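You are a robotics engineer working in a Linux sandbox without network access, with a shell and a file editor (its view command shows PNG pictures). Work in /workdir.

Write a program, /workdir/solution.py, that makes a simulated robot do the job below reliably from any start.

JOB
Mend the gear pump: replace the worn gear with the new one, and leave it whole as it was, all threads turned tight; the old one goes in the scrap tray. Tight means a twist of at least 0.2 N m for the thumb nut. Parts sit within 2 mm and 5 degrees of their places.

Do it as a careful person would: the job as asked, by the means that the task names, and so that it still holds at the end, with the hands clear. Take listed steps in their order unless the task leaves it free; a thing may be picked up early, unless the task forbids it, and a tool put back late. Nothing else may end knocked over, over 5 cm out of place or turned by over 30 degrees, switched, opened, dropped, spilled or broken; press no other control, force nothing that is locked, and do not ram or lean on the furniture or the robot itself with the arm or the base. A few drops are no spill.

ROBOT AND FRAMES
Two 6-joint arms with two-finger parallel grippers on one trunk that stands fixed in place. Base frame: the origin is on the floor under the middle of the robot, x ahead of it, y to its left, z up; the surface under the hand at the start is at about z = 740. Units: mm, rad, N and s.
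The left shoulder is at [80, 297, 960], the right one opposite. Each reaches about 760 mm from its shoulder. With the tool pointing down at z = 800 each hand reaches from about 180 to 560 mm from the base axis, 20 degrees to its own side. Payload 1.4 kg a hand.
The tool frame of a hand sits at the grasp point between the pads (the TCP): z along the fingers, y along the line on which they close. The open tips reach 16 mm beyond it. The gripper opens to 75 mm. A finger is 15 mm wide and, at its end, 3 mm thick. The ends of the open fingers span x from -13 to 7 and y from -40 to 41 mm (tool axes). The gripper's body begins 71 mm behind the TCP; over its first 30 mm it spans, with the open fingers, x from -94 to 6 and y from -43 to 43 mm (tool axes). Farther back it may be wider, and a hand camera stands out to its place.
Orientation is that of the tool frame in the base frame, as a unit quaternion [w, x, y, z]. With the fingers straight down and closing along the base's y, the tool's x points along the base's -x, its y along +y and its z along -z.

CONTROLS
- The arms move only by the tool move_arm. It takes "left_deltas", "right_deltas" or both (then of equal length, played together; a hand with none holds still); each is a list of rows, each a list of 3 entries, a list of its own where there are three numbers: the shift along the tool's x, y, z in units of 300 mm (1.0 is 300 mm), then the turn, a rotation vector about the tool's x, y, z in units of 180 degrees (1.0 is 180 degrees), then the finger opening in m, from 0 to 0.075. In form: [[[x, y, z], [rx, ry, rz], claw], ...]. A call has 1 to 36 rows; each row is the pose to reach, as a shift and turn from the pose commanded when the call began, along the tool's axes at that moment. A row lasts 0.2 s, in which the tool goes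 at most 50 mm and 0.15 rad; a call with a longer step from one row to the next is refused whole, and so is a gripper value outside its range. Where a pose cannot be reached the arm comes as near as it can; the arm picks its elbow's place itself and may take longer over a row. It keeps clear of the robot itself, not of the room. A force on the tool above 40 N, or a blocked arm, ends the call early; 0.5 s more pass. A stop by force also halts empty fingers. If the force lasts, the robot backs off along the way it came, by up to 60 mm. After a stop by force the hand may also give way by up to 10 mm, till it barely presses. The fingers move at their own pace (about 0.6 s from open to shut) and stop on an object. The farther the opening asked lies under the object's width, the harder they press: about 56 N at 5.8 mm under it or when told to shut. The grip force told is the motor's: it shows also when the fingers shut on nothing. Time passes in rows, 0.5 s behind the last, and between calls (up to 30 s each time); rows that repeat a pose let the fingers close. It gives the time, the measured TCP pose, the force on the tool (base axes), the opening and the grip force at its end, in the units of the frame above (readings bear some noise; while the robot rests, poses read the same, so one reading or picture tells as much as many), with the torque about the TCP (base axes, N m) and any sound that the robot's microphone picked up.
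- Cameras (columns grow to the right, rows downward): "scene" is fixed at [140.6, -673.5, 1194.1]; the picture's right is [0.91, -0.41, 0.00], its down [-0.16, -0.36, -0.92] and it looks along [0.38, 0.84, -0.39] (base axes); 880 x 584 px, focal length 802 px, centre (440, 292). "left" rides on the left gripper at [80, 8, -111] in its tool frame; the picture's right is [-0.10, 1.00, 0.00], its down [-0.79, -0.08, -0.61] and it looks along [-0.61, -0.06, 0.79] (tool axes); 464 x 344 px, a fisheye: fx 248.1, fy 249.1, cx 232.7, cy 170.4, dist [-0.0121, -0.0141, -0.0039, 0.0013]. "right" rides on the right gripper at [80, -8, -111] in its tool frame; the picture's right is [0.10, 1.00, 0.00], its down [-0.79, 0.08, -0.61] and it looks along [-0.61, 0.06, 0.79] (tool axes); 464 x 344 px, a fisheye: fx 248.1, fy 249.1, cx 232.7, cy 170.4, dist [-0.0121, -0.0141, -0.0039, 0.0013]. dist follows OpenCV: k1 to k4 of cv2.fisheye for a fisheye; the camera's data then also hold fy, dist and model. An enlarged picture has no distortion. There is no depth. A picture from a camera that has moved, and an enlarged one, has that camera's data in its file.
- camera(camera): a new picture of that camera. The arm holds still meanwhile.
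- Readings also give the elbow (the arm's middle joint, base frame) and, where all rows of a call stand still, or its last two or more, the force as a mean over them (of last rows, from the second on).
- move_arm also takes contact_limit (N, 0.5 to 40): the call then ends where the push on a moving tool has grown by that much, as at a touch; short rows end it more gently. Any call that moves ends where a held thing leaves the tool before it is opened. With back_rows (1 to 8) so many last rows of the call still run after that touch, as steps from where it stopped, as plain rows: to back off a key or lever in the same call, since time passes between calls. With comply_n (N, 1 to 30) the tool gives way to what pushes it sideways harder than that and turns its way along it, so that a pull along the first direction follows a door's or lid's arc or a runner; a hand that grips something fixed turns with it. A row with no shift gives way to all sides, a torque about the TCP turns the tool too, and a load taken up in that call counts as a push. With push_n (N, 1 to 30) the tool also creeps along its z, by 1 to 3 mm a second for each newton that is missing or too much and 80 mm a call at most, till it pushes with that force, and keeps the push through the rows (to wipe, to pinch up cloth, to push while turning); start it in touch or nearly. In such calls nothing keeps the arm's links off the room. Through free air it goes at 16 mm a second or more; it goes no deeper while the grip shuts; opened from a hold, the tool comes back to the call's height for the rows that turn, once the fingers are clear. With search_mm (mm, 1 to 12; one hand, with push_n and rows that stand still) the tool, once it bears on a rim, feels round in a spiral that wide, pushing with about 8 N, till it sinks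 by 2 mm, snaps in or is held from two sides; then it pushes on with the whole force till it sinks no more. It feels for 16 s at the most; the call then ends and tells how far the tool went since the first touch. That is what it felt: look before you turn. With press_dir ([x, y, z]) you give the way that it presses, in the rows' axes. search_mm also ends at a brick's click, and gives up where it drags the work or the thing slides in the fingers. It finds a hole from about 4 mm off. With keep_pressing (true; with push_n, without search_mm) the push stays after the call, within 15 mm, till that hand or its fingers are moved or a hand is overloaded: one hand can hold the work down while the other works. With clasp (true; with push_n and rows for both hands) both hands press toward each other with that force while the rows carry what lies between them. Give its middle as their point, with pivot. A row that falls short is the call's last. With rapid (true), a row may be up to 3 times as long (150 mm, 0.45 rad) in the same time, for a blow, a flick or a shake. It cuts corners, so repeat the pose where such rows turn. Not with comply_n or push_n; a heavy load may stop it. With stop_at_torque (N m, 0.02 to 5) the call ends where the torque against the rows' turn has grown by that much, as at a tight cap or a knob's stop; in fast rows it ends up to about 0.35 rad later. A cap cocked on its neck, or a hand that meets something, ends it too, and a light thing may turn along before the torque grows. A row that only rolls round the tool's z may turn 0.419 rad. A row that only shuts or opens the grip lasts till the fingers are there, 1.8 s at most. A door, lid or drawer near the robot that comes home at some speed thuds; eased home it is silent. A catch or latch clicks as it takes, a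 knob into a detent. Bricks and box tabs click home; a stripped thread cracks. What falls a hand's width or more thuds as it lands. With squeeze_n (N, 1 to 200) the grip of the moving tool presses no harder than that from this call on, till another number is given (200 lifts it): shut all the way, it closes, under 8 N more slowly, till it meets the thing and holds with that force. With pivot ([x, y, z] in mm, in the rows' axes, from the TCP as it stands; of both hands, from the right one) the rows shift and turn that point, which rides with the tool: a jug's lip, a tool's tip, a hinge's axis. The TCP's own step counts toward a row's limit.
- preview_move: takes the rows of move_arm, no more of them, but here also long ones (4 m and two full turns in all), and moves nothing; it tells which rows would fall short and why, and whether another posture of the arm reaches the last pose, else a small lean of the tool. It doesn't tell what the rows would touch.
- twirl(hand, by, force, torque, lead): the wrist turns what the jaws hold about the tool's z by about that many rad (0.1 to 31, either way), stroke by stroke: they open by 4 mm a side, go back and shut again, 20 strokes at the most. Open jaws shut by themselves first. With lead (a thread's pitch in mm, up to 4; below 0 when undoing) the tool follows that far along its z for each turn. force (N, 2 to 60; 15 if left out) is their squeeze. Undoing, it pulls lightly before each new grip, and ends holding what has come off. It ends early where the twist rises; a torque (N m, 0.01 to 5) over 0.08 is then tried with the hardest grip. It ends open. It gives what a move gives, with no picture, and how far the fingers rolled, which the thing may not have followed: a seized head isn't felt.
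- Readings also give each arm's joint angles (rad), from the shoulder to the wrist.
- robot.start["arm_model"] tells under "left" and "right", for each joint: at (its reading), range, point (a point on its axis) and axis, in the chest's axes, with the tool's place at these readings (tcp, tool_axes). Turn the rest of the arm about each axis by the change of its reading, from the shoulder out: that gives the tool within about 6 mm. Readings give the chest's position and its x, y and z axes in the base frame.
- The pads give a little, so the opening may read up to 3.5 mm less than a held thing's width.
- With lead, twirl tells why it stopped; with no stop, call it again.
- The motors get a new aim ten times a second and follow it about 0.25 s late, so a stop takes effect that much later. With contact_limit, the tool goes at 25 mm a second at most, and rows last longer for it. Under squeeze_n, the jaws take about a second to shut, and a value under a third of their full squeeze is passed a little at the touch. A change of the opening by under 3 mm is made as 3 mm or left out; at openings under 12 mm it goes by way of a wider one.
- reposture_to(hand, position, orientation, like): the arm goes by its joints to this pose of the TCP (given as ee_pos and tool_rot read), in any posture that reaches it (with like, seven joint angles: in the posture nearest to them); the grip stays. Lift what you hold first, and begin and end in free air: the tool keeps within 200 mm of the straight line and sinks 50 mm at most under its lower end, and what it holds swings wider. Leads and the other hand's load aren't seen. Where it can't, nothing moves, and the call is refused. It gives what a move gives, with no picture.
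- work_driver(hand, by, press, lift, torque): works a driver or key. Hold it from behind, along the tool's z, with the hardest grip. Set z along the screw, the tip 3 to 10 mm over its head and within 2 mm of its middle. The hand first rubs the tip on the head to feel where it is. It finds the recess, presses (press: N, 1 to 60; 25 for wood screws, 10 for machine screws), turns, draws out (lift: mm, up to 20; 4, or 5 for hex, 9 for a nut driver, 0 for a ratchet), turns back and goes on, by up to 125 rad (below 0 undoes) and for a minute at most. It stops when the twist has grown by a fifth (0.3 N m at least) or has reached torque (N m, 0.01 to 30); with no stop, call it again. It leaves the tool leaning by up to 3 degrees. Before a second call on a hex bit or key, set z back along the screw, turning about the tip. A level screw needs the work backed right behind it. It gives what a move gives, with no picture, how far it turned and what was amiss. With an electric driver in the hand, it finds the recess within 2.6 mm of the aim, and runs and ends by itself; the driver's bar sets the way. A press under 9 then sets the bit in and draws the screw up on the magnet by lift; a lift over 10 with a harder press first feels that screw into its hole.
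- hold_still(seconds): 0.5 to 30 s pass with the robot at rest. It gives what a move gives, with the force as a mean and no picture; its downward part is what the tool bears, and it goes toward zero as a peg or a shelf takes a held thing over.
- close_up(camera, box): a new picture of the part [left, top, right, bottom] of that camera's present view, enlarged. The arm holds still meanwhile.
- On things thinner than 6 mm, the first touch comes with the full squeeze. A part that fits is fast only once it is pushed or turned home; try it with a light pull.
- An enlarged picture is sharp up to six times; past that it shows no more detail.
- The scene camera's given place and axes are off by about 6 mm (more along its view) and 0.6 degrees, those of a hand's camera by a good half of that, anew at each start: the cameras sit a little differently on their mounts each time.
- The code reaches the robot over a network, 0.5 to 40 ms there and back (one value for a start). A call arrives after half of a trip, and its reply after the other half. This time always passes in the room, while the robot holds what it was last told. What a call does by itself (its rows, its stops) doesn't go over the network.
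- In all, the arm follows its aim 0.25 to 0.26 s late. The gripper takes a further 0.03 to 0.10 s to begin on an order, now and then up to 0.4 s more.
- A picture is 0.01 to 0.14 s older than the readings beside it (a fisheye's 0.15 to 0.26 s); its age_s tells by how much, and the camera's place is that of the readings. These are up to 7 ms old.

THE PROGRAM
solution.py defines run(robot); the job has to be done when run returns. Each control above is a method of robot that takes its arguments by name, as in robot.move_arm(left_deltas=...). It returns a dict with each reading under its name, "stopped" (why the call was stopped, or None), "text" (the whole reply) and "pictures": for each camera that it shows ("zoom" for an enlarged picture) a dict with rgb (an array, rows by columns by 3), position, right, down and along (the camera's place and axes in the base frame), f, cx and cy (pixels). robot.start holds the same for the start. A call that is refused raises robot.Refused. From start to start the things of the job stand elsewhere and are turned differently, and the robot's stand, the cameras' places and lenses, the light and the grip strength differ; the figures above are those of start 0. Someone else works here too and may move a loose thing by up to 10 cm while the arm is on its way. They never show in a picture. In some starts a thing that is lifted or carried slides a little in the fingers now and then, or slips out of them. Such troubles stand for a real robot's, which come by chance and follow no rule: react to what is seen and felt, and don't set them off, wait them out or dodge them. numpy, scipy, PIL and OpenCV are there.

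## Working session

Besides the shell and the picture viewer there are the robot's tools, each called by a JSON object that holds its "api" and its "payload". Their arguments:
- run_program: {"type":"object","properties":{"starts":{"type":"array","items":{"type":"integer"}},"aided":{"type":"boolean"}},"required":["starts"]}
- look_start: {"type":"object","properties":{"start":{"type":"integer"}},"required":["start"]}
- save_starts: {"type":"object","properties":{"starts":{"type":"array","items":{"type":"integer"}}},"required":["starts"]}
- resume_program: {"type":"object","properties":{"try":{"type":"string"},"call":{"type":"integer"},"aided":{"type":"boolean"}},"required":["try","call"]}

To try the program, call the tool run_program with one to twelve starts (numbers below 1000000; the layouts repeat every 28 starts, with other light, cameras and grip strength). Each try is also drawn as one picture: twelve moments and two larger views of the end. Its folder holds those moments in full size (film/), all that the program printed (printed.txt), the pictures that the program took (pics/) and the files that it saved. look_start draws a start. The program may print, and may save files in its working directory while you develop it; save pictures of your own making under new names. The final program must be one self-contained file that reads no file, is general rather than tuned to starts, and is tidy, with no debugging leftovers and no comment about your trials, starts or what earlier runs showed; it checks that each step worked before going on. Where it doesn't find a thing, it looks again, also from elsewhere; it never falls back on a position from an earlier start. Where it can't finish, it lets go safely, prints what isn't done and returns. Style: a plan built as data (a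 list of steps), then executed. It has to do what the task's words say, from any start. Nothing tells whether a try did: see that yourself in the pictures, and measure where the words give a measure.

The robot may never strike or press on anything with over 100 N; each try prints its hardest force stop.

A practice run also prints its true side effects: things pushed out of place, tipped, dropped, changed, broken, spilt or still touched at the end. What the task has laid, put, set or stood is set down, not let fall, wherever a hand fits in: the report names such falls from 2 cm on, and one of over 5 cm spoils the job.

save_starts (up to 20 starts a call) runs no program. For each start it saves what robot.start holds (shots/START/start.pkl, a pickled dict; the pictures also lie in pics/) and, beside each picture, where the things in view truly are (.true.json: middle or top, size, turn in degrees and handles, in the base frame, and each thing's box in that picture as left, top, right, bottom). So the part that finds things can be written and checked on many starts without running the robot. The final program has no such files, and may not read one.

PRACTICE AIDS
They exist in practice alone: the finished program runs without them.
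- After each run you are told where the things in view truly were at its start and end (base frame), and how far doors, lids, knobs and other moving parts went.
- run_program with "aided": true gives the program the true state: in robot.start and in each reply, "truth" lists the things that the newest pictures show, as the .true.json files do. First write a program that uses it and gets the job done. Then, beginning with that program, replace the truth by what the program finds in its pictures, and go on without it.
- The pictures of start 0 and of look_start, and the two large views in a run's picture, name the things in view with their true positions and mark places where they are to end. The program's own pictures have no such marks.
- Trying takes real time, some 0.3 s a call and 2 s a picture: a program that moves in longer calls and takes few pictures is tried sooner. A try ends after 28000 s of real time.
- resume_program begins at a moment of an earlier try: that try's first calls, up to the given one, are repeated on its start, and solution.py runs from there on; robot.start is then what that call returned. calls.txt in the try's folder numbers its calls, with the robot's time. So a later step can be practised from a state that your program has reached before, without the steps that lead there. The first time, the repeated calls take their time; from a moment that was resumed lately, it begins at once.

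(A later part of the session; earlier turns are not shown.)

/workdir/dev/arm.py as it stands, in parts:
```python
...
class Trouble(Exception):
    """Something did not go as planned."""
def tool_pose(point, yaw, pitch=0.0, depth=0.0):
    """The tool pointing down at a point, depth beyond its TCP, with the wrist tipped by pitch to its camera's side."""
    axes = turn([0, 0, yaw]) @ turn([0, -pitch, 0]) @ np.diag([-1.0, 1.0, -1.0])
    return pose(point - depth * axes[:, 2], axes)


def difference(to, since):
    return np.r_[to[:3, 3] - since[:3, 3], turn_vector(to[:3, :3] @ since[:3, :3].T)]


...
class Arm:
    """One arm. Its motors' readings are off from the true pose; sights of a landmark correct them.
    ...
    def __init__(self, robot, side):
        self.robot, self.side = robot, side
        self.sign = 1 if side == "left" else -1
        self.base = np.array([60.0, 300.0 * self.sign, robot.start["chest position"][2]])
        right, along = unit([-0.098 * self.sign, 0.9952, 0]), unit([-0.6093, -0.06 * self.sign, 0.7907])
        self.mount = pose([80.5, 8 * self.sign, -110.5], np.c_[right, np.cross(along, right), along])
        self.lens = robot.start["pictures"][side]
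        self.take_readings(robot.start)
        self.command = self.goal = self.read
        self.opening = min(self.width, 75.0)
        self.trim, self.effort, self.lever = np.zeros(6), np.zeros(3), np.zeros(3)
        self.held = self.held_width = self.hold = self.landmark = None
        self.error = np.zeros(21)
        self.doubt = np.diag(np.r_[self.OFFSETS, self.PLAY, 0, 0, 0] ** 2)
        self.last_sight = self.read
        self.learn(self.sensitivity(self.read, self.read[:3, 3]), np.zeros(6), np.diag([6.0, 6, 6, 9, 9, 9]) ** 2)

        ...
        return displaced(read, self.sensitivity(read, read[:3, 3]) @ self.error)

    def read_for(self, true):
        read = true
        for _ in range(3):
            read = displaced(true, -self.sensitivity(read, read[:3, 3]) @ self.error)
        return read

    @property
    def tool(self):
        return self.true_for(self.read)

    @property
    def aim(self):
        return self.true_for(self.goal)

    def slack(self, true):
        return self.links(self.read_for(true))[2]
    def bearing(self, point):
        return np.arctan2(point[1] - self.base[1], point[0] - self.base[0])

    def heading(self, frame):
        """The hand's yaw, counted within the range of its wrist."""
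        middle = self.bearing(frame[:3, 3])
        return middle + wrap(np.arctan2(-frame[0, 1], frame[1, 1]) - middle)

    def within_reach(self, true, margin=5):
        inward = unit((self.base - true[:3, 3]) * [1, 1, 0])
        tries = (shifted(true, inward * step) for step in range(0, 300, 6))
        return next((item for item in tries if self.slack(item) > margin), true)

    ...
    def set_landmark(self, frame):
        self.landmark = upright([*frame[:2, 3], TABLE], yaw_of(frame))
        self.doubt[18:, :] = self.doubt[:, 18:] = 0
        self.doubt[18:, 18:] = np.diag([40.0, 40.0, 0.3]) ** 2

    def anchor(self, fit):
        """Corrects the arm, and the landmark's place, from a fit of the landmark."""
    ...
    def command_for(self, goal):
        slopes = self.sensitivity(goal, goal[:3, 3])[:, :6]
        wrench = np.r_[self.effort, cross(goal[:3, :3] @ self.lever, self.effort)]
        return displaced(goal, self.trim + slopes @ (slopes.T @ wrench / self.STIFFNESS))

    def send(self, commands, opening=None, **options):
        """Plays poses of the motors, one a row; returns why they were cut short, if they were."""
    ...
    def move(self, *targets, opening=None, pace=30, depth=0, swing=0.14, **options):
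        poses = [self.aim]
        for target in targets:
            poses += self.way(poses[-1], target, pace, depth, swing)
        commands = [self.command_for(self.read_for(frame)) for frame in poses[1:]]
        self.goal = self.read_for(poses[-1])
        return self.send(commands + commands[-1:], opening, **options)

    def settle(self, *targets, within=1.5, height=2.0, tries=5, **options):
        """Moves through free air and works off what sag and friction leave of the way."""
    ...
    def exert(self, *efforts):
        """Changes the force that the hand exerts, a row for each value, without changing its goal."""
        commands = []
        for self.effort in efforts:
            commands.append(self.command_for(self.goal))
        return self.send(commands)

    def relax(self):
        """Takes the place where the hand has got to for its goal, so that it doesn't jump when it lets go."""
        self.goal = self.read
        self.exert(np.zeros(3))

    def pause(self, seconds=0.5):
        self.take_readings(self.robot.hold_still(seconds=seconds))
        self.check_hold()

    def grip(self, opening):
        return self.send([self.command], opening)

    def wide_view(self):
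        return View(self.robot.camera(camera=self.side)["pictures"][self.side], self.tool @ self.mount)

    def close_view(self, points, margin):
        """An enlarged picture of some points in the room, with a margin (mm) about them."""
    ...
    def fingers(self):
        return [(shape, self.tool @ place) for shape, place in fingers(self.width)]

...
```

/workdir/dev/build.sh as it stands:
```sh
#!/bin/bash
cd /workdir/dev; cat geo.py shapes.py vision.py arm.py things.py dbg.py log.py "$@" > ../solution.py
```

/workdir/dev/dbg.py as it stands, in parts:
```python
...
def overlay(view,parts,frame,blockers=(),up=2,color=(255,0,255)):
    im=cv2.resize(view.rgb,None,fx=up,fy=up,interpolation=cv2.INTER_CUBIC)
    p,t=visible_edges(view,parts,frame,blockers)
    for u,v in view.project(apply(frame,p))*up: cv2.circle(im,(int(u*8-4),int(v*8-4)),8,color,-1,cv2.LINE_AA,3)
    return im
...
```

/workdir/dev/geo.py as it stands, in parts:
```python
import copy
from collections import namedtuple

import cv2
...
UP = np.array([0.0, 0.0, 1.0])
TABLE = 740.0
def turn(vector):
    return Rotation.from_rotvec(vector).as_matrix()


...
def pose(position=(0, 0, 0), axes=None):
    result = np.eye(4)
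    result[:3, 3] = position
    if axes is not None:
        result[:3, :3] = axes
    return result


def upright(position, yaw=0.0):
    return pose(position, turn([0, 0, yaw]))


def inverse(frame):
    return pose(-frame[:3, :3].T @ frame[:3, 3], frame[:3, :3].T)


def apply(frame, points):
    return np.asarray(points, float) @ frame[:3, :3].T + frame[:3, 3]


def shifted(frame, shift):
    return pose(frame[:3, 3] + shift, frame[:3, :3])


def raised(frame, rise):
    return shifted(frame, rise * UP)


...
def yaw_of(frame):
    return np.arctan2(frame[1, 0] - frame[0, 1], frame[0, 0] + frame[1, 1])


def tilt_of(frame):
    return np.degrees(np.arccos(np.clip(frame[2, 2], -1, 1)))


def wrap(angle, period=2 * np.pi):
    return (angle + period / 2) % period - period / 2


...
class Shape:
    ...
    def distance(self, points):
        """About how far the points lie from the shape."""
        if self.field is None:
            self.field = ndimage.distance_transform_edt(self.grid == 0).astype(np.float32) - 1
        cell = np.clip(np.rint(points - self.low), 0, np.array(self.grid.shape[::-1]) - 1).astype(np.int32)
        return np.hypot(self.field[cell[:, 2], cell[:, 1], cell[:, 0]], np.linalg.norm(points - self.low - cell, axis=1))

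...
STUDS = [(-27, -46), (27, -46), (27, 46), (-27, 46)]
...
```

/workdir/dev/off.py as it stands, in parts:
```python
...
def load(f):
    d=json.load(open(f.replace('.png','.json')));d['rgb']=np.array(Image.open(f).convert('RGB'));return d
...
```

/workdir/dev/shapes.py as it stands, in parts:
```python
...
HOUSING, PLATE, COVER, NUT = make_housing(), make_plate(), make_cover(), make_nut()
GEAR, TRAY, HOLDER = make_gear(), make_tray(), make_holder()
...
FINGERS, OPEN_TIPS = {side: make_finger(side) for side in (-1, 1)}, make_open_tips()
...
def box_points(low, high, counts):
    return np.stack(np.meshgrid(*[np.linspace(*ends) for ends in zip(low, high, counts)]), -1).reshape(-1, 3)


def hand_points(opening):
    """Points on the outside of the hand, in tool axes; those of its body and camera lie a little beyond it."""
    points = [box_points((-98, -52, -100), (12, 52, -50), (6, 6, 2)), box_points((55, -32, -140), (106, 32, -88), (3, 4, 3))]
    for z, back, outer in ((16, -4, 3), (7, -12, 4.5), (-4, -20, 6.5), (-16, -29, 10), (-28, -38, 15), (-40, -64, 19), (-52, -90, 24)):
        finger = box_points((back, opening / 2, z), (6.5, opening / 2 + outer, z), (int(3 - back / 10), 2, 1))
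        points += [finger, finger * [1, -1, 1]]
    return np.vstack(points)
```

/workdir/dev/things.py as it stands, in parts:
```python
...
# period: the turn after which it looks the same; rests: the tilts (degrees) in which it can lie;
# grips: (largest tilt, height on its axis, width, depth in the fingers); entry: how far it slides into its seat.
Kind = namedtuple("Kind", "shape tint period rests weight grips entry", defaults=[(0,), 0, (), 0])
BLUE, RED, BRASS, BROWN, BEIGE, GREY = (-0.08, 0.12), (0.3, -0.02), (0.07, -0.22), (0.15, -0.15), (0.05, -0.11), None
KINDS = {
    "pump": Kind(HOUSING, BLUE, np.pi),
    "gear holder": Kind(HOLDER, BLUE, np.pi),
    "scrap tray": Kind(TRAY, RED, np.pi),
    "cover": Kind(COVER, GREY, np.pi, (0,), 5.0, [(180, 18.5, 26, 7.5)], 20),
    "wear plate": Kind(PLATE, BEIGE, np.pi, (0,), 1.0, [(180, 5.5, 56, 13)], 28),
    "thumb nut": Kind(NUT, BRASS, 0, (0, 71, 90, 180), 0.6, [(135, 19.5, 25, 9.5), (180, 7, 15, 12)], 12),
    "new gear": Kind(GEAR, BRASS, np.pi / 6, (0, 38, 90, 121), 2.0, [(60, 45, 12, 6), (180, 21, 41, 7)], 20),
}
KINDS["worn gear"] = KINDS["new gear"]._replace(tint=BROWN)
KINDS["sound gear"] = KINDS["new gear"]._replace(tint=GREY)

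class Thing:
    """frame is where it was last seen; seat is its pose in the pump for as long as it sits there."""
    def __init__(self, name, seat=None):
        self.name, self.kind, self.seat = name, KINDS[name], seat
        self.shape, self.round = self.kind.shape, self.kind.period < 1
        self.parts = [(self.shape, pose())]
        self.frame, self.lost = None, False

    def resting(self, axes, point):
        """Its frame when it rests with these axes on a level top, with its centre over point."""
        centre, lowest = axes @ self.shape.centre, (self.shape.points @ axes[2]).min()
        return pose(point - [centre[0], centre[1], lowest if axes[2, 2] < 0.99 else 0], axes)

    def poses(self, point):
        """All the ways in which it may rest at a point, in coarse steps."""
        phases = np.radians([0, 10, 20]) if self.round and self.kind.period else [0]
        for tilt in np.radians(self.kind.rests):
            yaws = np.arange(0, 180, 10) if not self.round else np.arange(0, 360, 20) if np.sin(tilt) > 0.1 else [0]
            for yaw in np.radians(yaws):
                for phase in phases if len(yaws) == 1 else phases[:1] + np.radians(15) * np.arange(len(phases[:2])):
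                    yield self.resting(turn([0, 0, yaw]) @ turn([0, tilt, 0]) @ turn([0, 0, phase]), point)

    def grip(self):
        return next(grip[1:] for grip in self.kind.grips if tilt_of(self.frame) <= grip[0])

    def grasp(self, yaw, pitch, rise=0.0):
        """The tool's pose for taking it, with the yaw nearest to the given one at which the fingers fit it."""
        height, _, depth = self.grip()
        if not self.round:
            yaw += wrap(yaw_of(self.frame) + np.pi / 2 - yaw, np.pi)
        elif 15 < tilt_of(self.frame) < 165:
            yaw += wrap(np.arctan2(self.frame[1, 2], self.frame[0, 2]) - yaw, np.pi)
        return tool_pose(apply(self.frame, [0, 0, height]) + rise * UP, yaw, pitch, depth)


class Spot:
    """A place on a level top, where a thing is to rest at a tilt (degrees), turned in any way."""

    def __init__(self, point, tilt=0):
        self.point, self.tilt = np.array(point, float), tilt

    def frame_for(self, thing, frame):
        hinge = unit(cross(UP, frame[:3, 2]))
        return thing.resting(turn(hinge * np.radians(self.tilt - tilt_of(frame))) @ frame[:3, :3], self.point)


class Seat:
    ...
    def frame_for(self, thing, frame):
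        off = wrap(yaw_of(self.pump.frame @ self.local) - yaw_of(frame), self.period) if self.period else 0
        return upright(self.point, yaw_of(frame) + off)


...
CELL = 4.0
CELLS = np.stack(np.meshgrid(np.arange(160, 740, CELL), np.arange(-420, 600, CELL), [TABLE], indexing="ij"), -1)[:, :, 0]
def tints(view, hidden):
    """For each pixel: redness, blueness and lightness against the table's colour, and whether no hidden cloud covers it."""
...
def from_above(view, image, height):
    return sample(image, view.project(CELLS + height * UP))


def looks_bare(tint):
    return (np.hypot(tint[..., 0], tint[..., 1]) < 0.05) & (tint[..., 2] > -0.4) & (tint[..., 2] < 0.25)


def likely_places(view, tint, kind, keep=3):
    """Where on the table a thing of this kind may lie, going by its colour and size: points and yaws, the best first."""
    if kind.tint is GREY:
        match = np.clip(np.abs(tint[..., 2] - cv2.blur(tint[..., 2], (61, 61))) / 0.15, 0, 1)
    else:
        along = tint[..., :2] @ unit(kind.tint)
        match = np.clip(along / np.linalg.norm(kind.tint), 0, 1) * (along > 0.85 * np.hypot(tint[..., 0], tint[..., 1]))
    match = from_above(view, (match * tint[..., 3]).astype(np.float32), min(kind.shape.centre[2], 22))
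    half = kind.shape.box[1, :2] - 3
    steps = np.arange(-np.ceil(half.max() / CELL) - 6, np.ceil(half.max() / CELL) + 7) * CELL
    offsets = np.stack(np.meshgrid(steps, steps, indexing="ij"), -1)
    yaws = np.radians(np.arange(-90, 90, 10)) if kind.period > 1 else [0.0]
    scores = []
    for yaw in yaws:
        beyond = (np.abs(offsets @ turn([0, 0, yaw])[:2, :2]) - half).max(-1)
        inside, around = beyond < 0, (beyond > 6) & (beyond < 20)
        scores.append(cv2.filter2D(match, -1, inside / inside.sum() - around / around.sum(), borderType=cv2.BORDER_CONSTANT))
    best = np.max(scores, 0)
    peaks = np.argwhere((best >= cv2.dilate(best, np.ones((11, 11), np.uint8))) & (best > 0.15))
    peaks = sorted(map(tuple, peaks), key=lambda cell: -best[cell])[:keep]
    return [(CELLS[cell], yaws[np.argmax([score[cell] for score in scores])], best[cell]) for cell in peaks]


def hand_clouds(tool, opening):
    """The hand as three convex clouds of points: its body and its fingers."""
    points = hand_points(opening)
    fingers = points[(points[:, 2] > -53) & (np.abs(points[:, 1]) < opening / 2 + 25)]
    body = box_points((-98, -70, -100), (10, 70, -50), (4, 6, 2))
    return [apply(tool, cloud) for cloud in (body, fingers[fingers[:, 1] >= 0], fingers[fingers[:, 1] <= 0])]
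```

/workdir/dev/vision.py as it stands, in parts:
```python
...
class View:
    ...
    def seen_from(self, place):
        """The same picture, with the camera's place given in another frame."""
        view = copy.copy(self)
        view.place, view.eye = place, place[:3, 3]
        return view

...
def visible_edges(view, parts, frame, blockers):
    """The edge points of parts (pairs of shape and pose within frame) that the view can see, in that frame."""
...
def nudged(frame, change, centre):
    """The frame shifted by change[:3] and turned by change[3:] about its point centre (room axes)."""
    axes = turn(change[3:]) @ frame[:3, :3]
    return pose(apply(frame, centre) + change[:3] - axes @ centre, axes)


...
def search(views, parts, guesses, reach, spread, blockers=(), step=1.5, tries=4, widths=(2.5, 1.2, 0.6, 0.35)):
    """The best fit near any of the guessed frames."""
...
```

View /tmp/m.png

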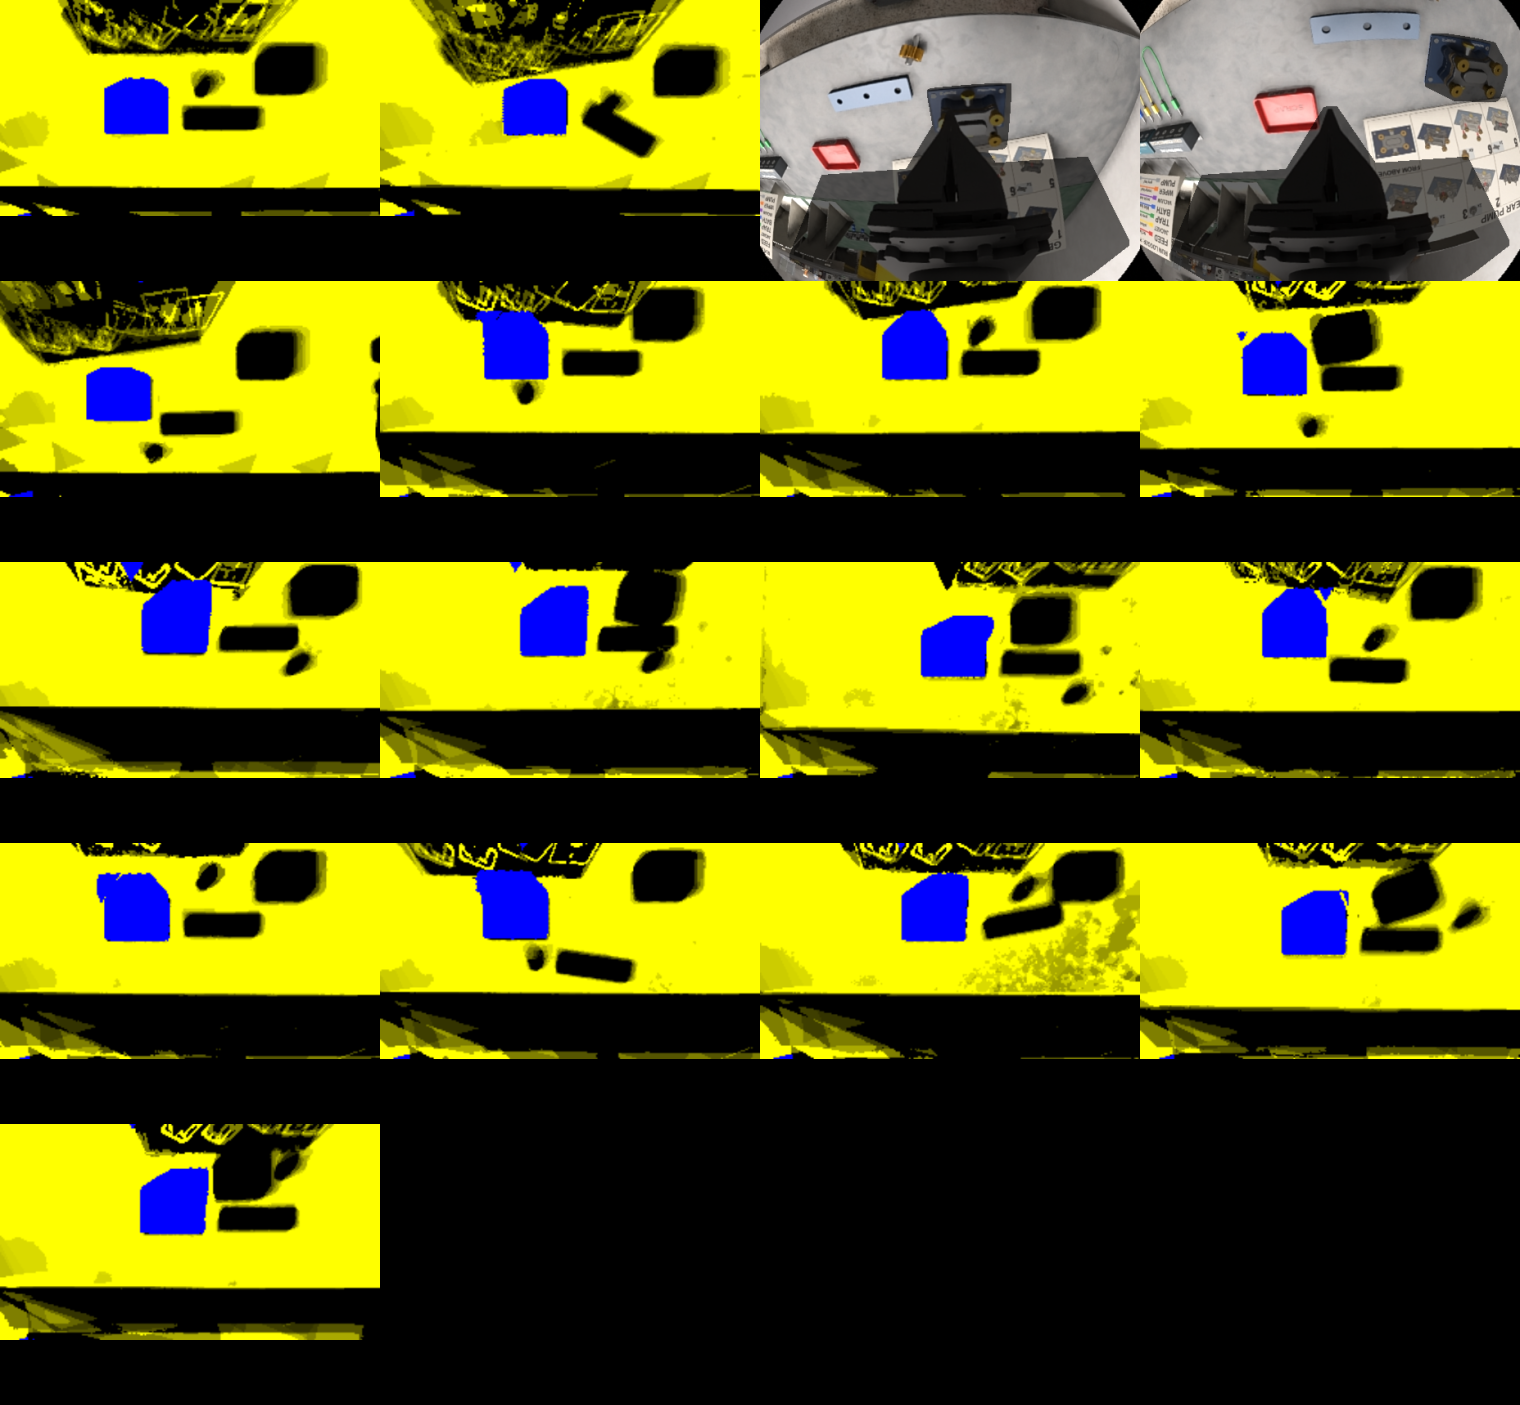

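```bash
cd /workdir/dev; python - <<'E'
t=open('things.py').read()
t=t.replace("# grips: (largest tilt, height on its axis, width, depth in the fingers); entry: how far it slides into its seat.","# grips: (largest tilt, height on its axis, width, reach of the tips below that); entry: how far it slides into its seat.")
t=t.replace("[(180, 18.5, 26, 7.5)]","[(180, 18.5, 26, 8.5)]").replace("[(180, 5.5, 56, 13)]","[(180, 5.5, 56, 3.5)]")
t=t.replace("[(135, 19.5, 25, 9.5), (180, 7, 15, 12)]","[(135, 19.5, 25, 8), (180, 7, 15, 5)]").replace("[(60, 45, 12, 6), (180, 21, 41, 7)]","[(60, 46, 12, 11), (180, 21, 41, 10)]")
t=t.replace('''        height, _, depth = self.grip()
''','''        height, _, below = self.grip()
        depth = 16 - (below - max(6.5 * np.sin(pitch), -4 * np.sin(pitch))) / np.cos(pitch)
''')
t=t.replace("self.frame, self.lost = None, False","self.frame, self.lost = None, seat is None")
t=t.replace("body = box_points((-98, -70, -100), (10, 70, -50), (4, 6, 2))","body = box_points((-98, -54, -100), (8, 54, -64), (4, 6, 2))")
t=t.replace('''        phases = np.radians([0, 10, 20]) if self.round and self.kind.period else [0]
        for tilt in np.radians(self.kind.rests):
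            yaws = np.arange(0, 180, 10) if not self.round else np.arange(0, 360, 20) if np.sin(tilt) > 0.1 else [0]
            for yaw in np.radians(yaws):
                for phase in phases if len(yaws) == 1 else phases[:1] + np.radians(15) * np.arange(len(phases[:2])):
                    yield self.resting(turn([0, 0, yaw]) @ turn([0, tilt, 0]) @ turn([0, 0, phase]), point)
''','''        for tilt in np.radians(self.kind.rests):
            yaws = np.radians(range(0, 360, 15)) if np.sin(tilt) > 0.1 else [0]
            for yaw in yaws:
                for phase in np.arange(0, self.kind.period or 0.1, np.radians(15 if yaw or tilt else 7.5)):
                    yield self.resting(turn([0, 0, yaw]) @ turn([0, tilt, 0]) @ turn([0, 0, phase]), point)

    def corners(self, frame):
        return apply(frame, box_points(*self.shape.box, (2, 2, 2)))

    def cloud(self, frame):
        return apply(frame, np.vstack([apply(place, shape.points[::3]) for shape, place in self.parts]))
''')
t=t.replace("    return [(CELLS[cell], yaws[np.argmax([score[cell] for score in scores])], best[cell]) for cell in peaks]","    return [(CELLS[cell], yaws[np.argmax([score[cell] for score in scores])]) for cell in peaks]")
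open('things.py','w').write(t)
a=open('arm.py').read()
a=a.replace('''    def grip(self, opening):
        return self.send([self.command], opening)
''','''    def grip(self, opening):
        return self.send([self.command_for(self.goal)], opening)
''')
a=a.replace("        self.held = self.held_width = self.hold = self.landmark = None\n","        self.held = self.held_width = self.hold = self.landmark = None\n        self.parked = False\n")
open('arm.py','w').write(a)
E
cat > job.py <<'E'


# ---------------------------------------------------------------- seeing and carrying

Way = namedtuple("Way", "cost yaw pitch goal")
NO_WAY = Way(np.inf, 0, 0, None)
EASY_PITCH = np.radians(15)
VANTAGES = [(320, 120), (290, 320), (400, -30), (420, 200), (270, -100), (270, 450), (420, -200), (420, 380)]
COARSE, FINE = (4, 2.5, 1.5, 1, 0.6, 0.35), (2, 1.2, 0.6, 0.35)


class Bench:
    """What is known of the things on the table, and the skills of finding, taking and placing them."""

    def __init__(self, robot):
        self.left, self.right = Arm(robot, "left"), Arm(robot, "right")
        self.pump, self.holder, self.tray = Thing("pump"), Thing("gear holder"), Thing("scrap tray")
        self.new_gear, self.worn_gear, self.sound_gear = Thing("new gear"), Thing("worn gear"), Thing("sound gear")
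        self.plate, self.cover = Thing("wear plate", pose([0, 0, 42])), Thing("cover", pose([0, 0, 50]))
        self.nuts = [Thing("thumb nut", pose([x, y, 58])) for x, y in STUDS]
        self.things = [self.pump, self.holder, self.tray, self.new_gear, self.worn_gear, self.sound_gear,
                       self.plate, self.cover, *self.nuts]
        self.bare_votes = np.zeros(CELLS.shape[:2])
        self.update_pump()

    def update_pump(self):
        seated = [thing for thing in self.things if thing.seat is not None]
        self.pump.parts = [(HOUSING, pose())] + [(thing.shape, thing.seat) for thing in seated]
        if self.pump.frame is not None:
            for thing in seated:
                thing.frame, thing.lost = self.pump.frame @ thing.seat, False

    def standing(self, *but):
        """The things that rest at known places."""
        return [thing for thing in self.things if thing.frame is not None and not thing.lost
                and thing not in (self.left.held, self.right.held, *but)]

    def blockers(self, arm, thing):
        """What may hide a thing from the arm's camera."""
        others = [other for other in self.standing(thing) if not (thing is self.pump and other.seat is not None)]
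        held = [(arm.held.shape, arm.tool @ arm.hold)] if arm.held else []
        return arm.fingers() + held + [(other.shape, other.frame) for other in others]

    def sight(self, arm, reach=10, view=None):
        """Corrects the arm from a close picture of its landmark; returns the picture if that worked."""
        mark = self.pump if arm is self.left else self.tray
        if view is None:
            arm.pause()
            view = arm.close_view(mark.cloud(arm.landmark), reach)
        guesses = [arm.landmark @ upright((0, 0, 0), yaw) for yaw in ((-0.08, 0, 0.08) if reach > 20 else (0,))]
        fit = search([view], mark.parts, guesses, reach, (8, 8, 8, 4, 4, 4), self.blockers(arm, mark), 2,
                     widths=COARSE if reach > 10 else FINE)
        before = arm.tool; shot('sight', view, mark.parts, fit, self.blockers(arm, mark))  #DEV
        if fit.score < 0.42 or fit.count < 80:
            log(f'  sight FAILED {fit.score:.2f} {fit.count}')  #DEV
            return self.sight(arm, 25, view) if reach < 25 else None
        arm.anchor(fit)
        log(f'  sight {fit.score:.2f} {fit.count} corr', dd(difference(arm.tool, before)))  #DEV
        mark.frame = arm.landmark
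        self.update_pump()
        return view.seen_from(arm.tool @ arm.mount)

    def recognise(self, arm, thing, guesses, reach):
        """Takes a close picture around the guessed frames; if it shows the thing, notes where."""
        view = arm.close_view(np.vstack([thing.cloud(guess) for guess in guesses]), reach + 4)
        blockers = self.blockers(arm, thing)
        tilt = 4 if arm.landmark is None else 1.5
        spread = (10, 10, 3, 8, 8, 10) if tilt_of(guesses[-1]) > 15 else (10, 10, 2 * tilt, tilt, tilt, 8)
        fit = search([view], thing.parts, guesses, reach, spread, blockers, max(1.5, reach / 14),
                     min(4 + len(guesses) // 8, 14), (2.5, 1.2, 0.6, 0.35) if thing.round else COARSE)
        whole = len(visible_edges(view, thing.parts, fit.frame, ())[0])
        found = fit.score > 0.5 and fit.count > max(50, 0.55 * whole)
        shot(thing.name, view, thing.parts, fit, blockers)  #DEV
        log(f'  look {thing.name} {found} {fit.score:.2f} {fit.count}/{whole} at', fit.frame[:3, 3], f'tilt {tilt_of(fit.frame):.0f} yaw {np.degrees(yaw_of(fit.frame)):.0f}')  #DEV
        if found:
            if thing.frame is not None and not thing.round and abs(wrap(yaw_of(fit.frame) - yaw_of(thing.frame))) > np.pi / 2:
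                fit.frame = fit.frame @ upright((0, 0, 0), np.pi)
            thing.frame, thing.lost = fit.frame, False
        return found

    def look(self, arm, thing, reach=14):
        """Looks closely at a thing where it is thought to be."""
        if thing.seat is not None:
            return self.sight(arm) is not None
        arm.pause()
        point = [*apply(thing.frame, thing.shape.centre)[:2], TABLE]
        return self.recognise(arm, thing, [thing.frame], reach) or self.recognise(arm, thing, list(thing.poses(point)), 25)

    def scan(self, arm, vantage, wanted):
        """Looks over the table from a high place, notes where it is bare, and looks for the lost things."""
        self.travel(arm, arm.within_reach(tool_pose([*vantage, TABLE + 240], 0, np.radians(10))), 75)
        arm.pause()
        view = arm.wide_view()
        hand = hand_clouds(arm.tool, arm.width)
        if arm.landmark is not None:
            tint = from_above(view, tints(view, hand + [thing.cloud(thing.frame) for thing in self.standing()]), 0)
            self.bare_votes += (tint[..., 3] > 0.9) * np.where(looks_bare(tint), 1, -0.7)
        for thing in wanted:
            if thing.lost:
                tint = tints(view, hand + [other.cloud(other.frame) for other in self.standing()])
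                for point, yaw in likely_places(view, tint, thing.kind):
                    turned = [upright(point, yaw + off) for off in np.radians([-10, -5, 0, 5, 10])]
                    guesses = list(thing.poses(point)) if thing.round or thing.kind.tint is GREY else turned
                    if self.recognise(arm, thing, guesses, 45 if thing is self.pump else 22):
                        break

    def find(self, arm, thing):
        """Looks for a thing from one place after another, first near where it was last seen."""
        thing.lost = True
        near = [] if thing.frame is None else [(-70, 0), (-110, 110), (-110, -110), (30, 0)]
        for vantage in [thing.frame[:2, 3] + off for off in near] + [(x, y * arm.sign) for x, y in VANTAGES]:
            self.scan(arm, vantage, [thing])
            if not thing.lost:
                return
        raise Trouble(f"the {thing.name} was not found")

    def check_grip(self, arm, view=None):
        """Measures how the held thing sits in the fingers."""
        thing = arm.held
        if view is None:
            arm.pause()
            view = arm.close_view(thing.cloud(arm.tool @ arm.hold), 10)
        view, blockers = view.seen_from(arm.mount), fingers(arm.width)
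        point = arm.hold[:3, :3].T @ (arm.lever - arm.hold[:3, 3])
        for tips in ((0,), range(-30, 31, 6)):
            guesses = [nudged(arm.hold, np.radians([0, 0, 0, 0, tip, 0]), point) for tip in tips]
            if thing.kind.shape is GEAR:
                guesses = [guess @ upright((0, 0, 0), yaw) for guess in guesses for yaw in np.radians([-10, 0, 10])]
            fit = search([view], thing.parts, guesses, 4 + len(tips) // 2, (3, 1.5, 3, 2, 5, 4), blockers, 1, 3 + len(tips) // 2, FINE)
            shot('held', view, thing.parts, fit, blockers)  #DEV
            log(f'  held {thing.name} {fit.score:.2f} {fit.count} moved', dd(difference(fit.frame, arm.hold)), f'tilt {tilt_of(arm.tool @ fit.frame):.1f} w {arm.width:.1f}')  #DEV
            if fit.score > 0.5:
                arm.hold = fit.frame
                return

    def clearance(self, tool, opening, arm=None):
        """The least gap from the hand, with what the arm holds, to the table and the things on it."""
        own = hand_points(opening)
        points, margins = apply(tool, own), 0.07 * (16 - own[:, 2])
        if arm and arm.held:
            cloud = arm.held.cloud(tool @ arm.hold)
            points, margins = np.vstack([points, cloud]), np.r_[margins, np.zeros(len(cloud))]
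        gaps = points[:, 2] - TABLE
        for thing in self.standing():
            if np.linalg.norm(thing.frame[:3, 3] - tool[:3, 3]) < thing.shape.radius + 200:
                gaps = np.minimum(gaps, thing.shape.distance(apply(inverse(thing.frame), points)))
        return (gaps - margins).min()

    def park(self, arm):
        if not arm.parked:
            self.travel(arm, tool_pose([270, 380 * arm.sign, TABLE + 240], 0, EASY_PITCH), 75)
            arm.parked = True

    def travel(self, arm, target, opening=None):
        """Goes up, across and down to target, no higher than what lies on the way asks for."""
        other = self.right if arm is self.left else self.left
        if target[1, 3] * arm.sign < 370:
            self.park(other)
        arm.parked, start = False, arm.aim
        width = max(arm.width, opening or 0)
        for level in np.arange(min(start[2, 3], target[2, 3]), TABLE + 240, 8):
            ends = [raised(frame, max(0, level - frame[2, 3])) for frame in (start, target)]
            if all(self.clearance(frame, width, arm) > 16 for frame in [ends[0], *arm.way(*ends, 20)]):
                break
        else:
            ends = [raised(frame, max(0, TABLE + 240 - frame[2, 3])) for frame in (start, target)]
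        if ends[0][2, 3] > start[2, 3] + 1:
            arm.move(ends[0], pace=12)
        arm.move(ends[1], target, opening=opening, pace=24)

    def strain(self, arm, thing, tool, hover):
        """How awkward it is to have the hand at a thing in this pose; infinite if it can't be had."""
        slack = min(arm.slack(tool), arm.slack(raised(tool, hover))) - 2 * thing.kind.weight
        gap = self.clearance(tool, self.opening_for(thing)) if slack > 1 else -1
        if gap < 0:
            return np.inf
        pitch = np.arcsin(np.clip(tool[2, 0], -1, 1))
        sideways = arm.heading(tool) - arm.bearing(tool[:3, 3])
        return 12 / slack + 2 / (gap + 1) + 0.2 * sideways ** 2 + 3 * (pitch - np.radians(10)) ** 2

    @staticmethod
    def opening_for(thing):
        return min(75, thing.grip()[1] + 20)

    def grasps(self, arm, thing, pitches=range(-35, 50, 5)):
        """The ways in which the arm can take a thing, the easiest first."""
        found = {}
        for pitch in np.radians(pitches):
            for yaw in np.radians(range(0, 360, 15)):
                tool = thing.grasp(yaw, pitch)
                key = (round(arm.heading(tool), 3), pitch)
                if key not in found:
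                    found[key] = Way(self.strain(arm, thing, tool, 35), *key, None)
        return sorted(way for way in found.values() if way.cost < np.inf)

    def best_goal(self, arm, thing, hold, place, frame):
        """The easiest pose of the tool that has the thing, held so, at its place."""
        best, back = (np.inf, None), inverse(hold)
        for spin in np.radians(range(0, 360, 15 if place.period < np.pi else 360)):
            goal = place.frame_for(thing, upright((0, 0, 0), spin) @ frame) @ back
            best = min(best, (self.strain(arm, thing, goal, place.hover(thing)), goal), key=lambda item: item[0])
        return best

    def best_way(self, arm, thing, place, grasps=None):
        best, tried = NO_WAY, set()
        grasps = self.grasps(arm, thing) if grasps is None else grasps
        was_lost, thing.lost = thing.lost, True
        for way in grasps:
            key = way.pitch if thing.round and tilt_of(thing.frame) < 15 else way
            if way.cost < best.cost and key not in tried:
                tried.add(key)
                hold = inverse(thing.grasp(way.yaw, way.pitch)) @ thing.frame
                cost, goal = self.best_goal(arm, thing, hold, place, thing.frame)
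                if way.cost + cost < best.cost:
                    best = way._replace(cost=way.cost + cost, goal=goal)
        thing.lost = was_lost
        return best

    def free_spots(self, thing, arms, count=4):
        """Bare places with room for a thing, in easy reach of the arms and near the pump."""
        room = ndimage.distance_transform_edt(np.pad(self.bare_votes > 0, 1))[1:-1, 1:-1] * CELL
        cells = CELLS.reshape(-1, 3)
        for other in self.standing(thing):
            local = apply(inverse(upright(other.frame[:3, 3], yaw_of(other.frame))), cells)[:, :2]
            half = other.shape.radius if other.round else other.shape.box[1, :2] + (20 if other is self.pump else 0)
            room = np.minimum(room, np.linalg.norm(np.maximum(np.abs(local) - half, 0), axis=1).reshape(room.shape))
        need = thing.shape.radius + (30 if thing.shape is GEAR else 18)
        near = self.pump.frame[:3, 3] + [-70, 150 if arms == {self.left} else -150, 0]
        cost = np.linalg.norm(CELLS - near, axis=-1) + 12 * np.maximum(need - room, 0)
        for arm in arms:
            cost += 3 * np.maximum(np.abs(np.linalg.norm((CELLS - arm.base)[..., :2], axis=-1) - 360) - 60, 0)
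        cost[room < need - 16] = np.inf
        spots = []
        while len(spots) < count and cost.min() < np.inf:
            spots.append(cells[cost.argmin()])
            cost[np.linalg.norm(CELLS - spots[-1], axis=-1) < 50] = np.inf
        return spots

    def take(self, arm, thing, way):
        """Closes the hand on a thing after a look from just above it, and takes over its weight."""
        opening = self.opening_for(thing)
        self.travel(arm, thing.grasp(way.yaw, way.pitch, 40), 75)
        for rise in (20, 0):
            before = thing.frame
            if not self.look(arm, thing, 26 if rise else 10):
                thing.lost = thing.seat is None
                raise Trouble(f"the {thing.name} was not seen where it had been")
            moved = np.linalg.norm(apply(thing.frame, thing.shape.centre) - apply(before, thing.shape.centre))
            if moved > (35 if rise else 12) or thing.frame[:3, 2] @ before[:3, 2] < 0.9:
                raise Trouble(f"the {thing.name} has moved")
            if not rise:
                arm.settle(thing.grasp(way.yaw, way.pitch, 18), opening=opening, within=2.5, height=4)
            arm.settle(thing.grasp(way.yaw, way.pitch, rise), pace=8, within=1.2 if not rise else 3, height=1 if not rise else 4)
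        self.close_on(arm, thing)
        self.lift(arm)

    def close_on(self, arm, thing):
        height, width, _ = thing.grip()
        arm.grip(0)
        log(f'  closed on {thing.name} w {arm.width:.1f} F', arm.force, arm.torque)  #DEV
        if not width - 4 < arm.width < width + 3:
            arm.grip(self.opening_for(thing))
            raise Trouble(f"the fingers missed the {thing.name}")
        hold = inverse(arm.tool) @ thing.frame
        arm.lever = apply(hold, [0, 0, height]) * [1, 0, 1]
        arm.hold = shifted(hold, arm.lever - apply(hold, [0, 0, height]))
        arm.held, arm.held_width = thing, arm.width

    def lift(self, arm):
        """Raises the held thing clear of its seat or of the table."""
        thing, start = arm.held, arm.tool
        arm.goal = arm.read
        arm.exert(*np.outer([0.5, 1], thing.kind.weight * UP))
        arm.move(raised(start, 10), pace=4)
        log('  lifted', dd(difference(arm.tool, start)), arm.force)  #DEV
        if arm.tool[2, 3] < start[2, 3] + 2.5:
            self.let_go(arm)
            raise Trouble(f"the {thing.name} did not come up")
        arm.settle(raised(start, 12 + (thing.kind.entry + 4 if thing.seat is not None else 8)), pace=4, within=3, height=4)
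        thing.seat = None
        self.update_pump()

    def let_go(self, arm, opening=None):
        thing = arm.held
        arm.relax()
        thing.frame, arm.held = arm.tool @ arm.hold, None
        arm.grip(opening or self.opening_for(thing))
        self.update_pump()

    def goal_at(self, arm, place, rough):
        return place.frame_for(arm.held, rough @ arm.hold) @ inverse(arm.hold)

    def set_down(self, arm, spot, rough):
        """Lowers the held thing till the top bears it, and lets go."""
        thing = arm.held
        self.travel(arm, raised(self.goal_at(arm, spot, rough), 22))
        self.check_grip(arm)
        goal = self.goal_at(arm, spot, rough)
        arm.settle(raised(goal, 7), within=2.5, pace=8)
        arm.move(goal, pace=3)
        arm.exert(*np.outer(np.linspace(thing.kind.weight, -1.2, 4)[1:], UP))
        log('  down', dd(difference(arm.tool, goal)), arm.force)  #DEV
        self.let_go(arm)
        thing.frame = spot.frame_for(thing, thing.frame)

    def put_aside(self, arm):
        thing = arm.held
        for point in self.free_spots(thing, {arm}, 8):
            spot = Spot(point, min(thing.kind.rests, key=lambda rest: abs(rest - tilt_of(arm.tool @ arm.hold))))
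            cost, goal = self.best_goal(arm, thing, arm.hold, spot, arm.tool @ arm.hold)
            if cost < 5:
                return self.set_down(arm, spot, goal)
        raise Trouble(f"there is no free place for the {thing.name}")

    def make_ready(self, arm):
        """Before the right arm works it takes its bearings from the tray, which may have been moved."""
        if arm is self.right and arm.parked:
            self.find(arm, self.tray)
            arm.set_landmark(self.tray.frame)
            for off, yaw in (((-90, 50, 170), -0.5), ((-70, -40, 150), 0.5)):
                self.sight(arm, 14)
                self.travel(arm, arm.within_reach(tool_pose(self.tray.frame[:3, 3] + off, yaw, EASY_PITCH)), 75)
            if self.sight(arm, 14) is None:
                raise Trouble("the scrap tray was not seen well")

    def bring_near(self, arm, thing, place, pitches=range(-35, 50, 5)):
        """Sets a thing upright and passes it on by way of the table, till the arm can take it to place."""
        for count in range(7):
            if thing.lost:
                self.find(self.left if thing.frame is None or thing.frame[1, 3] > -60 else self.right, thing)
            tilt = tilt_of(thing.frame)
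            way = self.best_way(arm, thing, place, self.grasps(arm, thing, pitches)) if tilt < 15 else NO_WAY
            log(f'  direct {thing.name} cost {way.cost:.2f}', np.degrees([way.yaw, way.pitch]))  #DEV
            if way.cost < 3 + 2 * count:
                return way
            options = []
            for carrier in (self.left, self.right):
                grasps = self.grasps(carrier, thing)
                for point in self.free_spots(thing, {carrier, arm}) if grasps else []:
                    for rest in (rest for rest in thing.kind.rests if rest < tilt + 10):
                        step = self.best_way(carrier, thing, Spot(point, rest), grasps)
                        options.append((step.cost + rest / 8 + 3 * (carrier is not arm), carrier, Spot(point, rest), step))
            cost, carrier, spot, step = min(options, key=lambda option: option[0], default=(np.inf, 0, 0, 0))
            if cost == np.inf:
                if way.cost < np.inf:
                    return way
                break
            log(f'  relay by {carrier.side} to', spot.point, spot.tilt, f'cost {step.cost:.2f}', np.degrees([step.yaw, step.pitch]), 'goal pitch', np.degrees(np.arcsin(step.goal[2, 0])).round())  #DEV
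            self.make_ready(carrier)
            self.take(carrier, thing, step)
            self.set_down(carrier, spot, step.goal)
            self.travel(carrier, carrier.within_reach(tool_pose(spot.point + 110 * UP, carrier.bearing(spot.point), EASY_PITCH)), 75)
            thing.lost = not self.look(carrier, thing)
        raise Trouble(f"neither arm can bring the {thing.name} to its place")
E
python - <<'E'
t=open('/workdir/dev/things.py').read()
t=t.replace('''    def __init__(self, point, tilt=0):
        self.point, self.tilt = np.array(point, float), tilt
''','''    period = 0

    def __init__(self, point, tilt=0):
        self.point, self.tilt = np.array(point, float), tilt

    @staticmethod
    def hover(thing):
        return 30
''')
t=t.replace('''    @property
    def point(self):''','''    @staticmethod
    def hover(thing):
        return thing.kind.entry + 15

    @property
    def point(self):''')
open('/workdir/dev/things.py','w').write(t)
s=open('/workdir/dev/shapes.py').read()
s=s.replace("def hand_points(opening):","@functools.lru_cache(64)\ndef hand_points(opening):")
open('/workdir/dev/shapes.py','w').write(s)
g=open('/workdir/dev/geo.py').read()
g=g.replace("import copy\n","import copy\nimport functools\n")
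open('/workdir/dev/geo.py','w').write(g)
E
cat > log.py <<'E'

import time,pickle,os,sys
_log=open('log.txt','w');_R=[None];_N=[0]
def log(*a): print(*a,file=_log,flush=True)
def short(r): return ' | '.join(l for l in r['text'].split('\n') if not l.startswith(('left_','right_','chest','t:')) and 'joints allow' not in l)
def dd(d): return np.r_[d[:3],np.degrees(d[3:])].round(1)
def shot(tag,view,parts,fit,blockers=()):
    _N[0]+=1;n=f'{_R[0].n if _R[0] else 0:04d}_{tag.replace(" ","")}'
    os.makedirs('o',exist_ok=True)
    Image.fromarray(overlay(view,parts,fit.frame,blockers,up=1)).save(f'o/{n}.jpg',quality=88)
    pickle.dump(dict(jpg=cv2.imencode('.jpg',view.rgb,[cv2.IMWRITE_JPEG_QUALITY,95])[1],focal=view.focal,middle=view.middle,dist=view.dist,place=view.place,frame=fit.frame,
        parts=[(_name(s),p) for s,p in parts],blockers=[(_name(s),p) for s,p in blockers]),open(f'o/{n}.pkl','wb'))
def _shapes(): return dict(HOUSING=HOUSING,PLATE=PLATE,COVER=COVER,NUT=NUT,GEAR=GEAR,TRAY=TRAY,HOLDER=HOLDER,F0=FINGERS[-1],F1=FINGERS[1])
def _name(s): return next(k for k,v in _shapes().items() if v is s)
class Counting:
    def __init__(s,robot,n=0): s.r=robot;s.n=n;s.start=robot.start;s.Refused=robot.Refused;s.last=robot.start;s.t=0;_R[0]=s
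    def __getattr__(s,name):
        if name.startswith('__'): raise AttributeError(name)
        f=getattr(s.r,name)
        def g(**k):
            s.last=f(**k);s.n+=1;s.t=s.last.get('t') or s.t;return s.last
        return g
class _P(pickle.Pickler):
    def persistent_id(s,o):
        if isinstance(o,Shape): return 'S'+_name(o)
        if isinstance(o,Kind): return 'K'+next(k for k,v in KINDS.items() if v is o)
        if isinstance(o,Counting): return 'R'
        if isinstance(o,type) and o.__name__ in ('Job','Arm','Thing','Seat','Spot','Way'): return 'C'+o.__name__
class _U(pickle.Unpickler):
    def persistent_load(s,k): return _R[0] if k=='R' else _shapes()[k[1:]] if k[0]=='S' else KINDS[k[1:]] if k[0]=='K' else globals()[k[1:]]
def mark(job,index):
    n=_R[0].n;_P(open(f'state{n}.pkl','wb')).dump((job,index));log(f'MARK call {n} t {_R[0].t} next step {index}')
def restore(robot,run,n):
    Counting(robot,n);return _U(open(f'/workdir/runs/{run}/state{n}.pkl','rb')).load()
E
```

```text
(no output)
```

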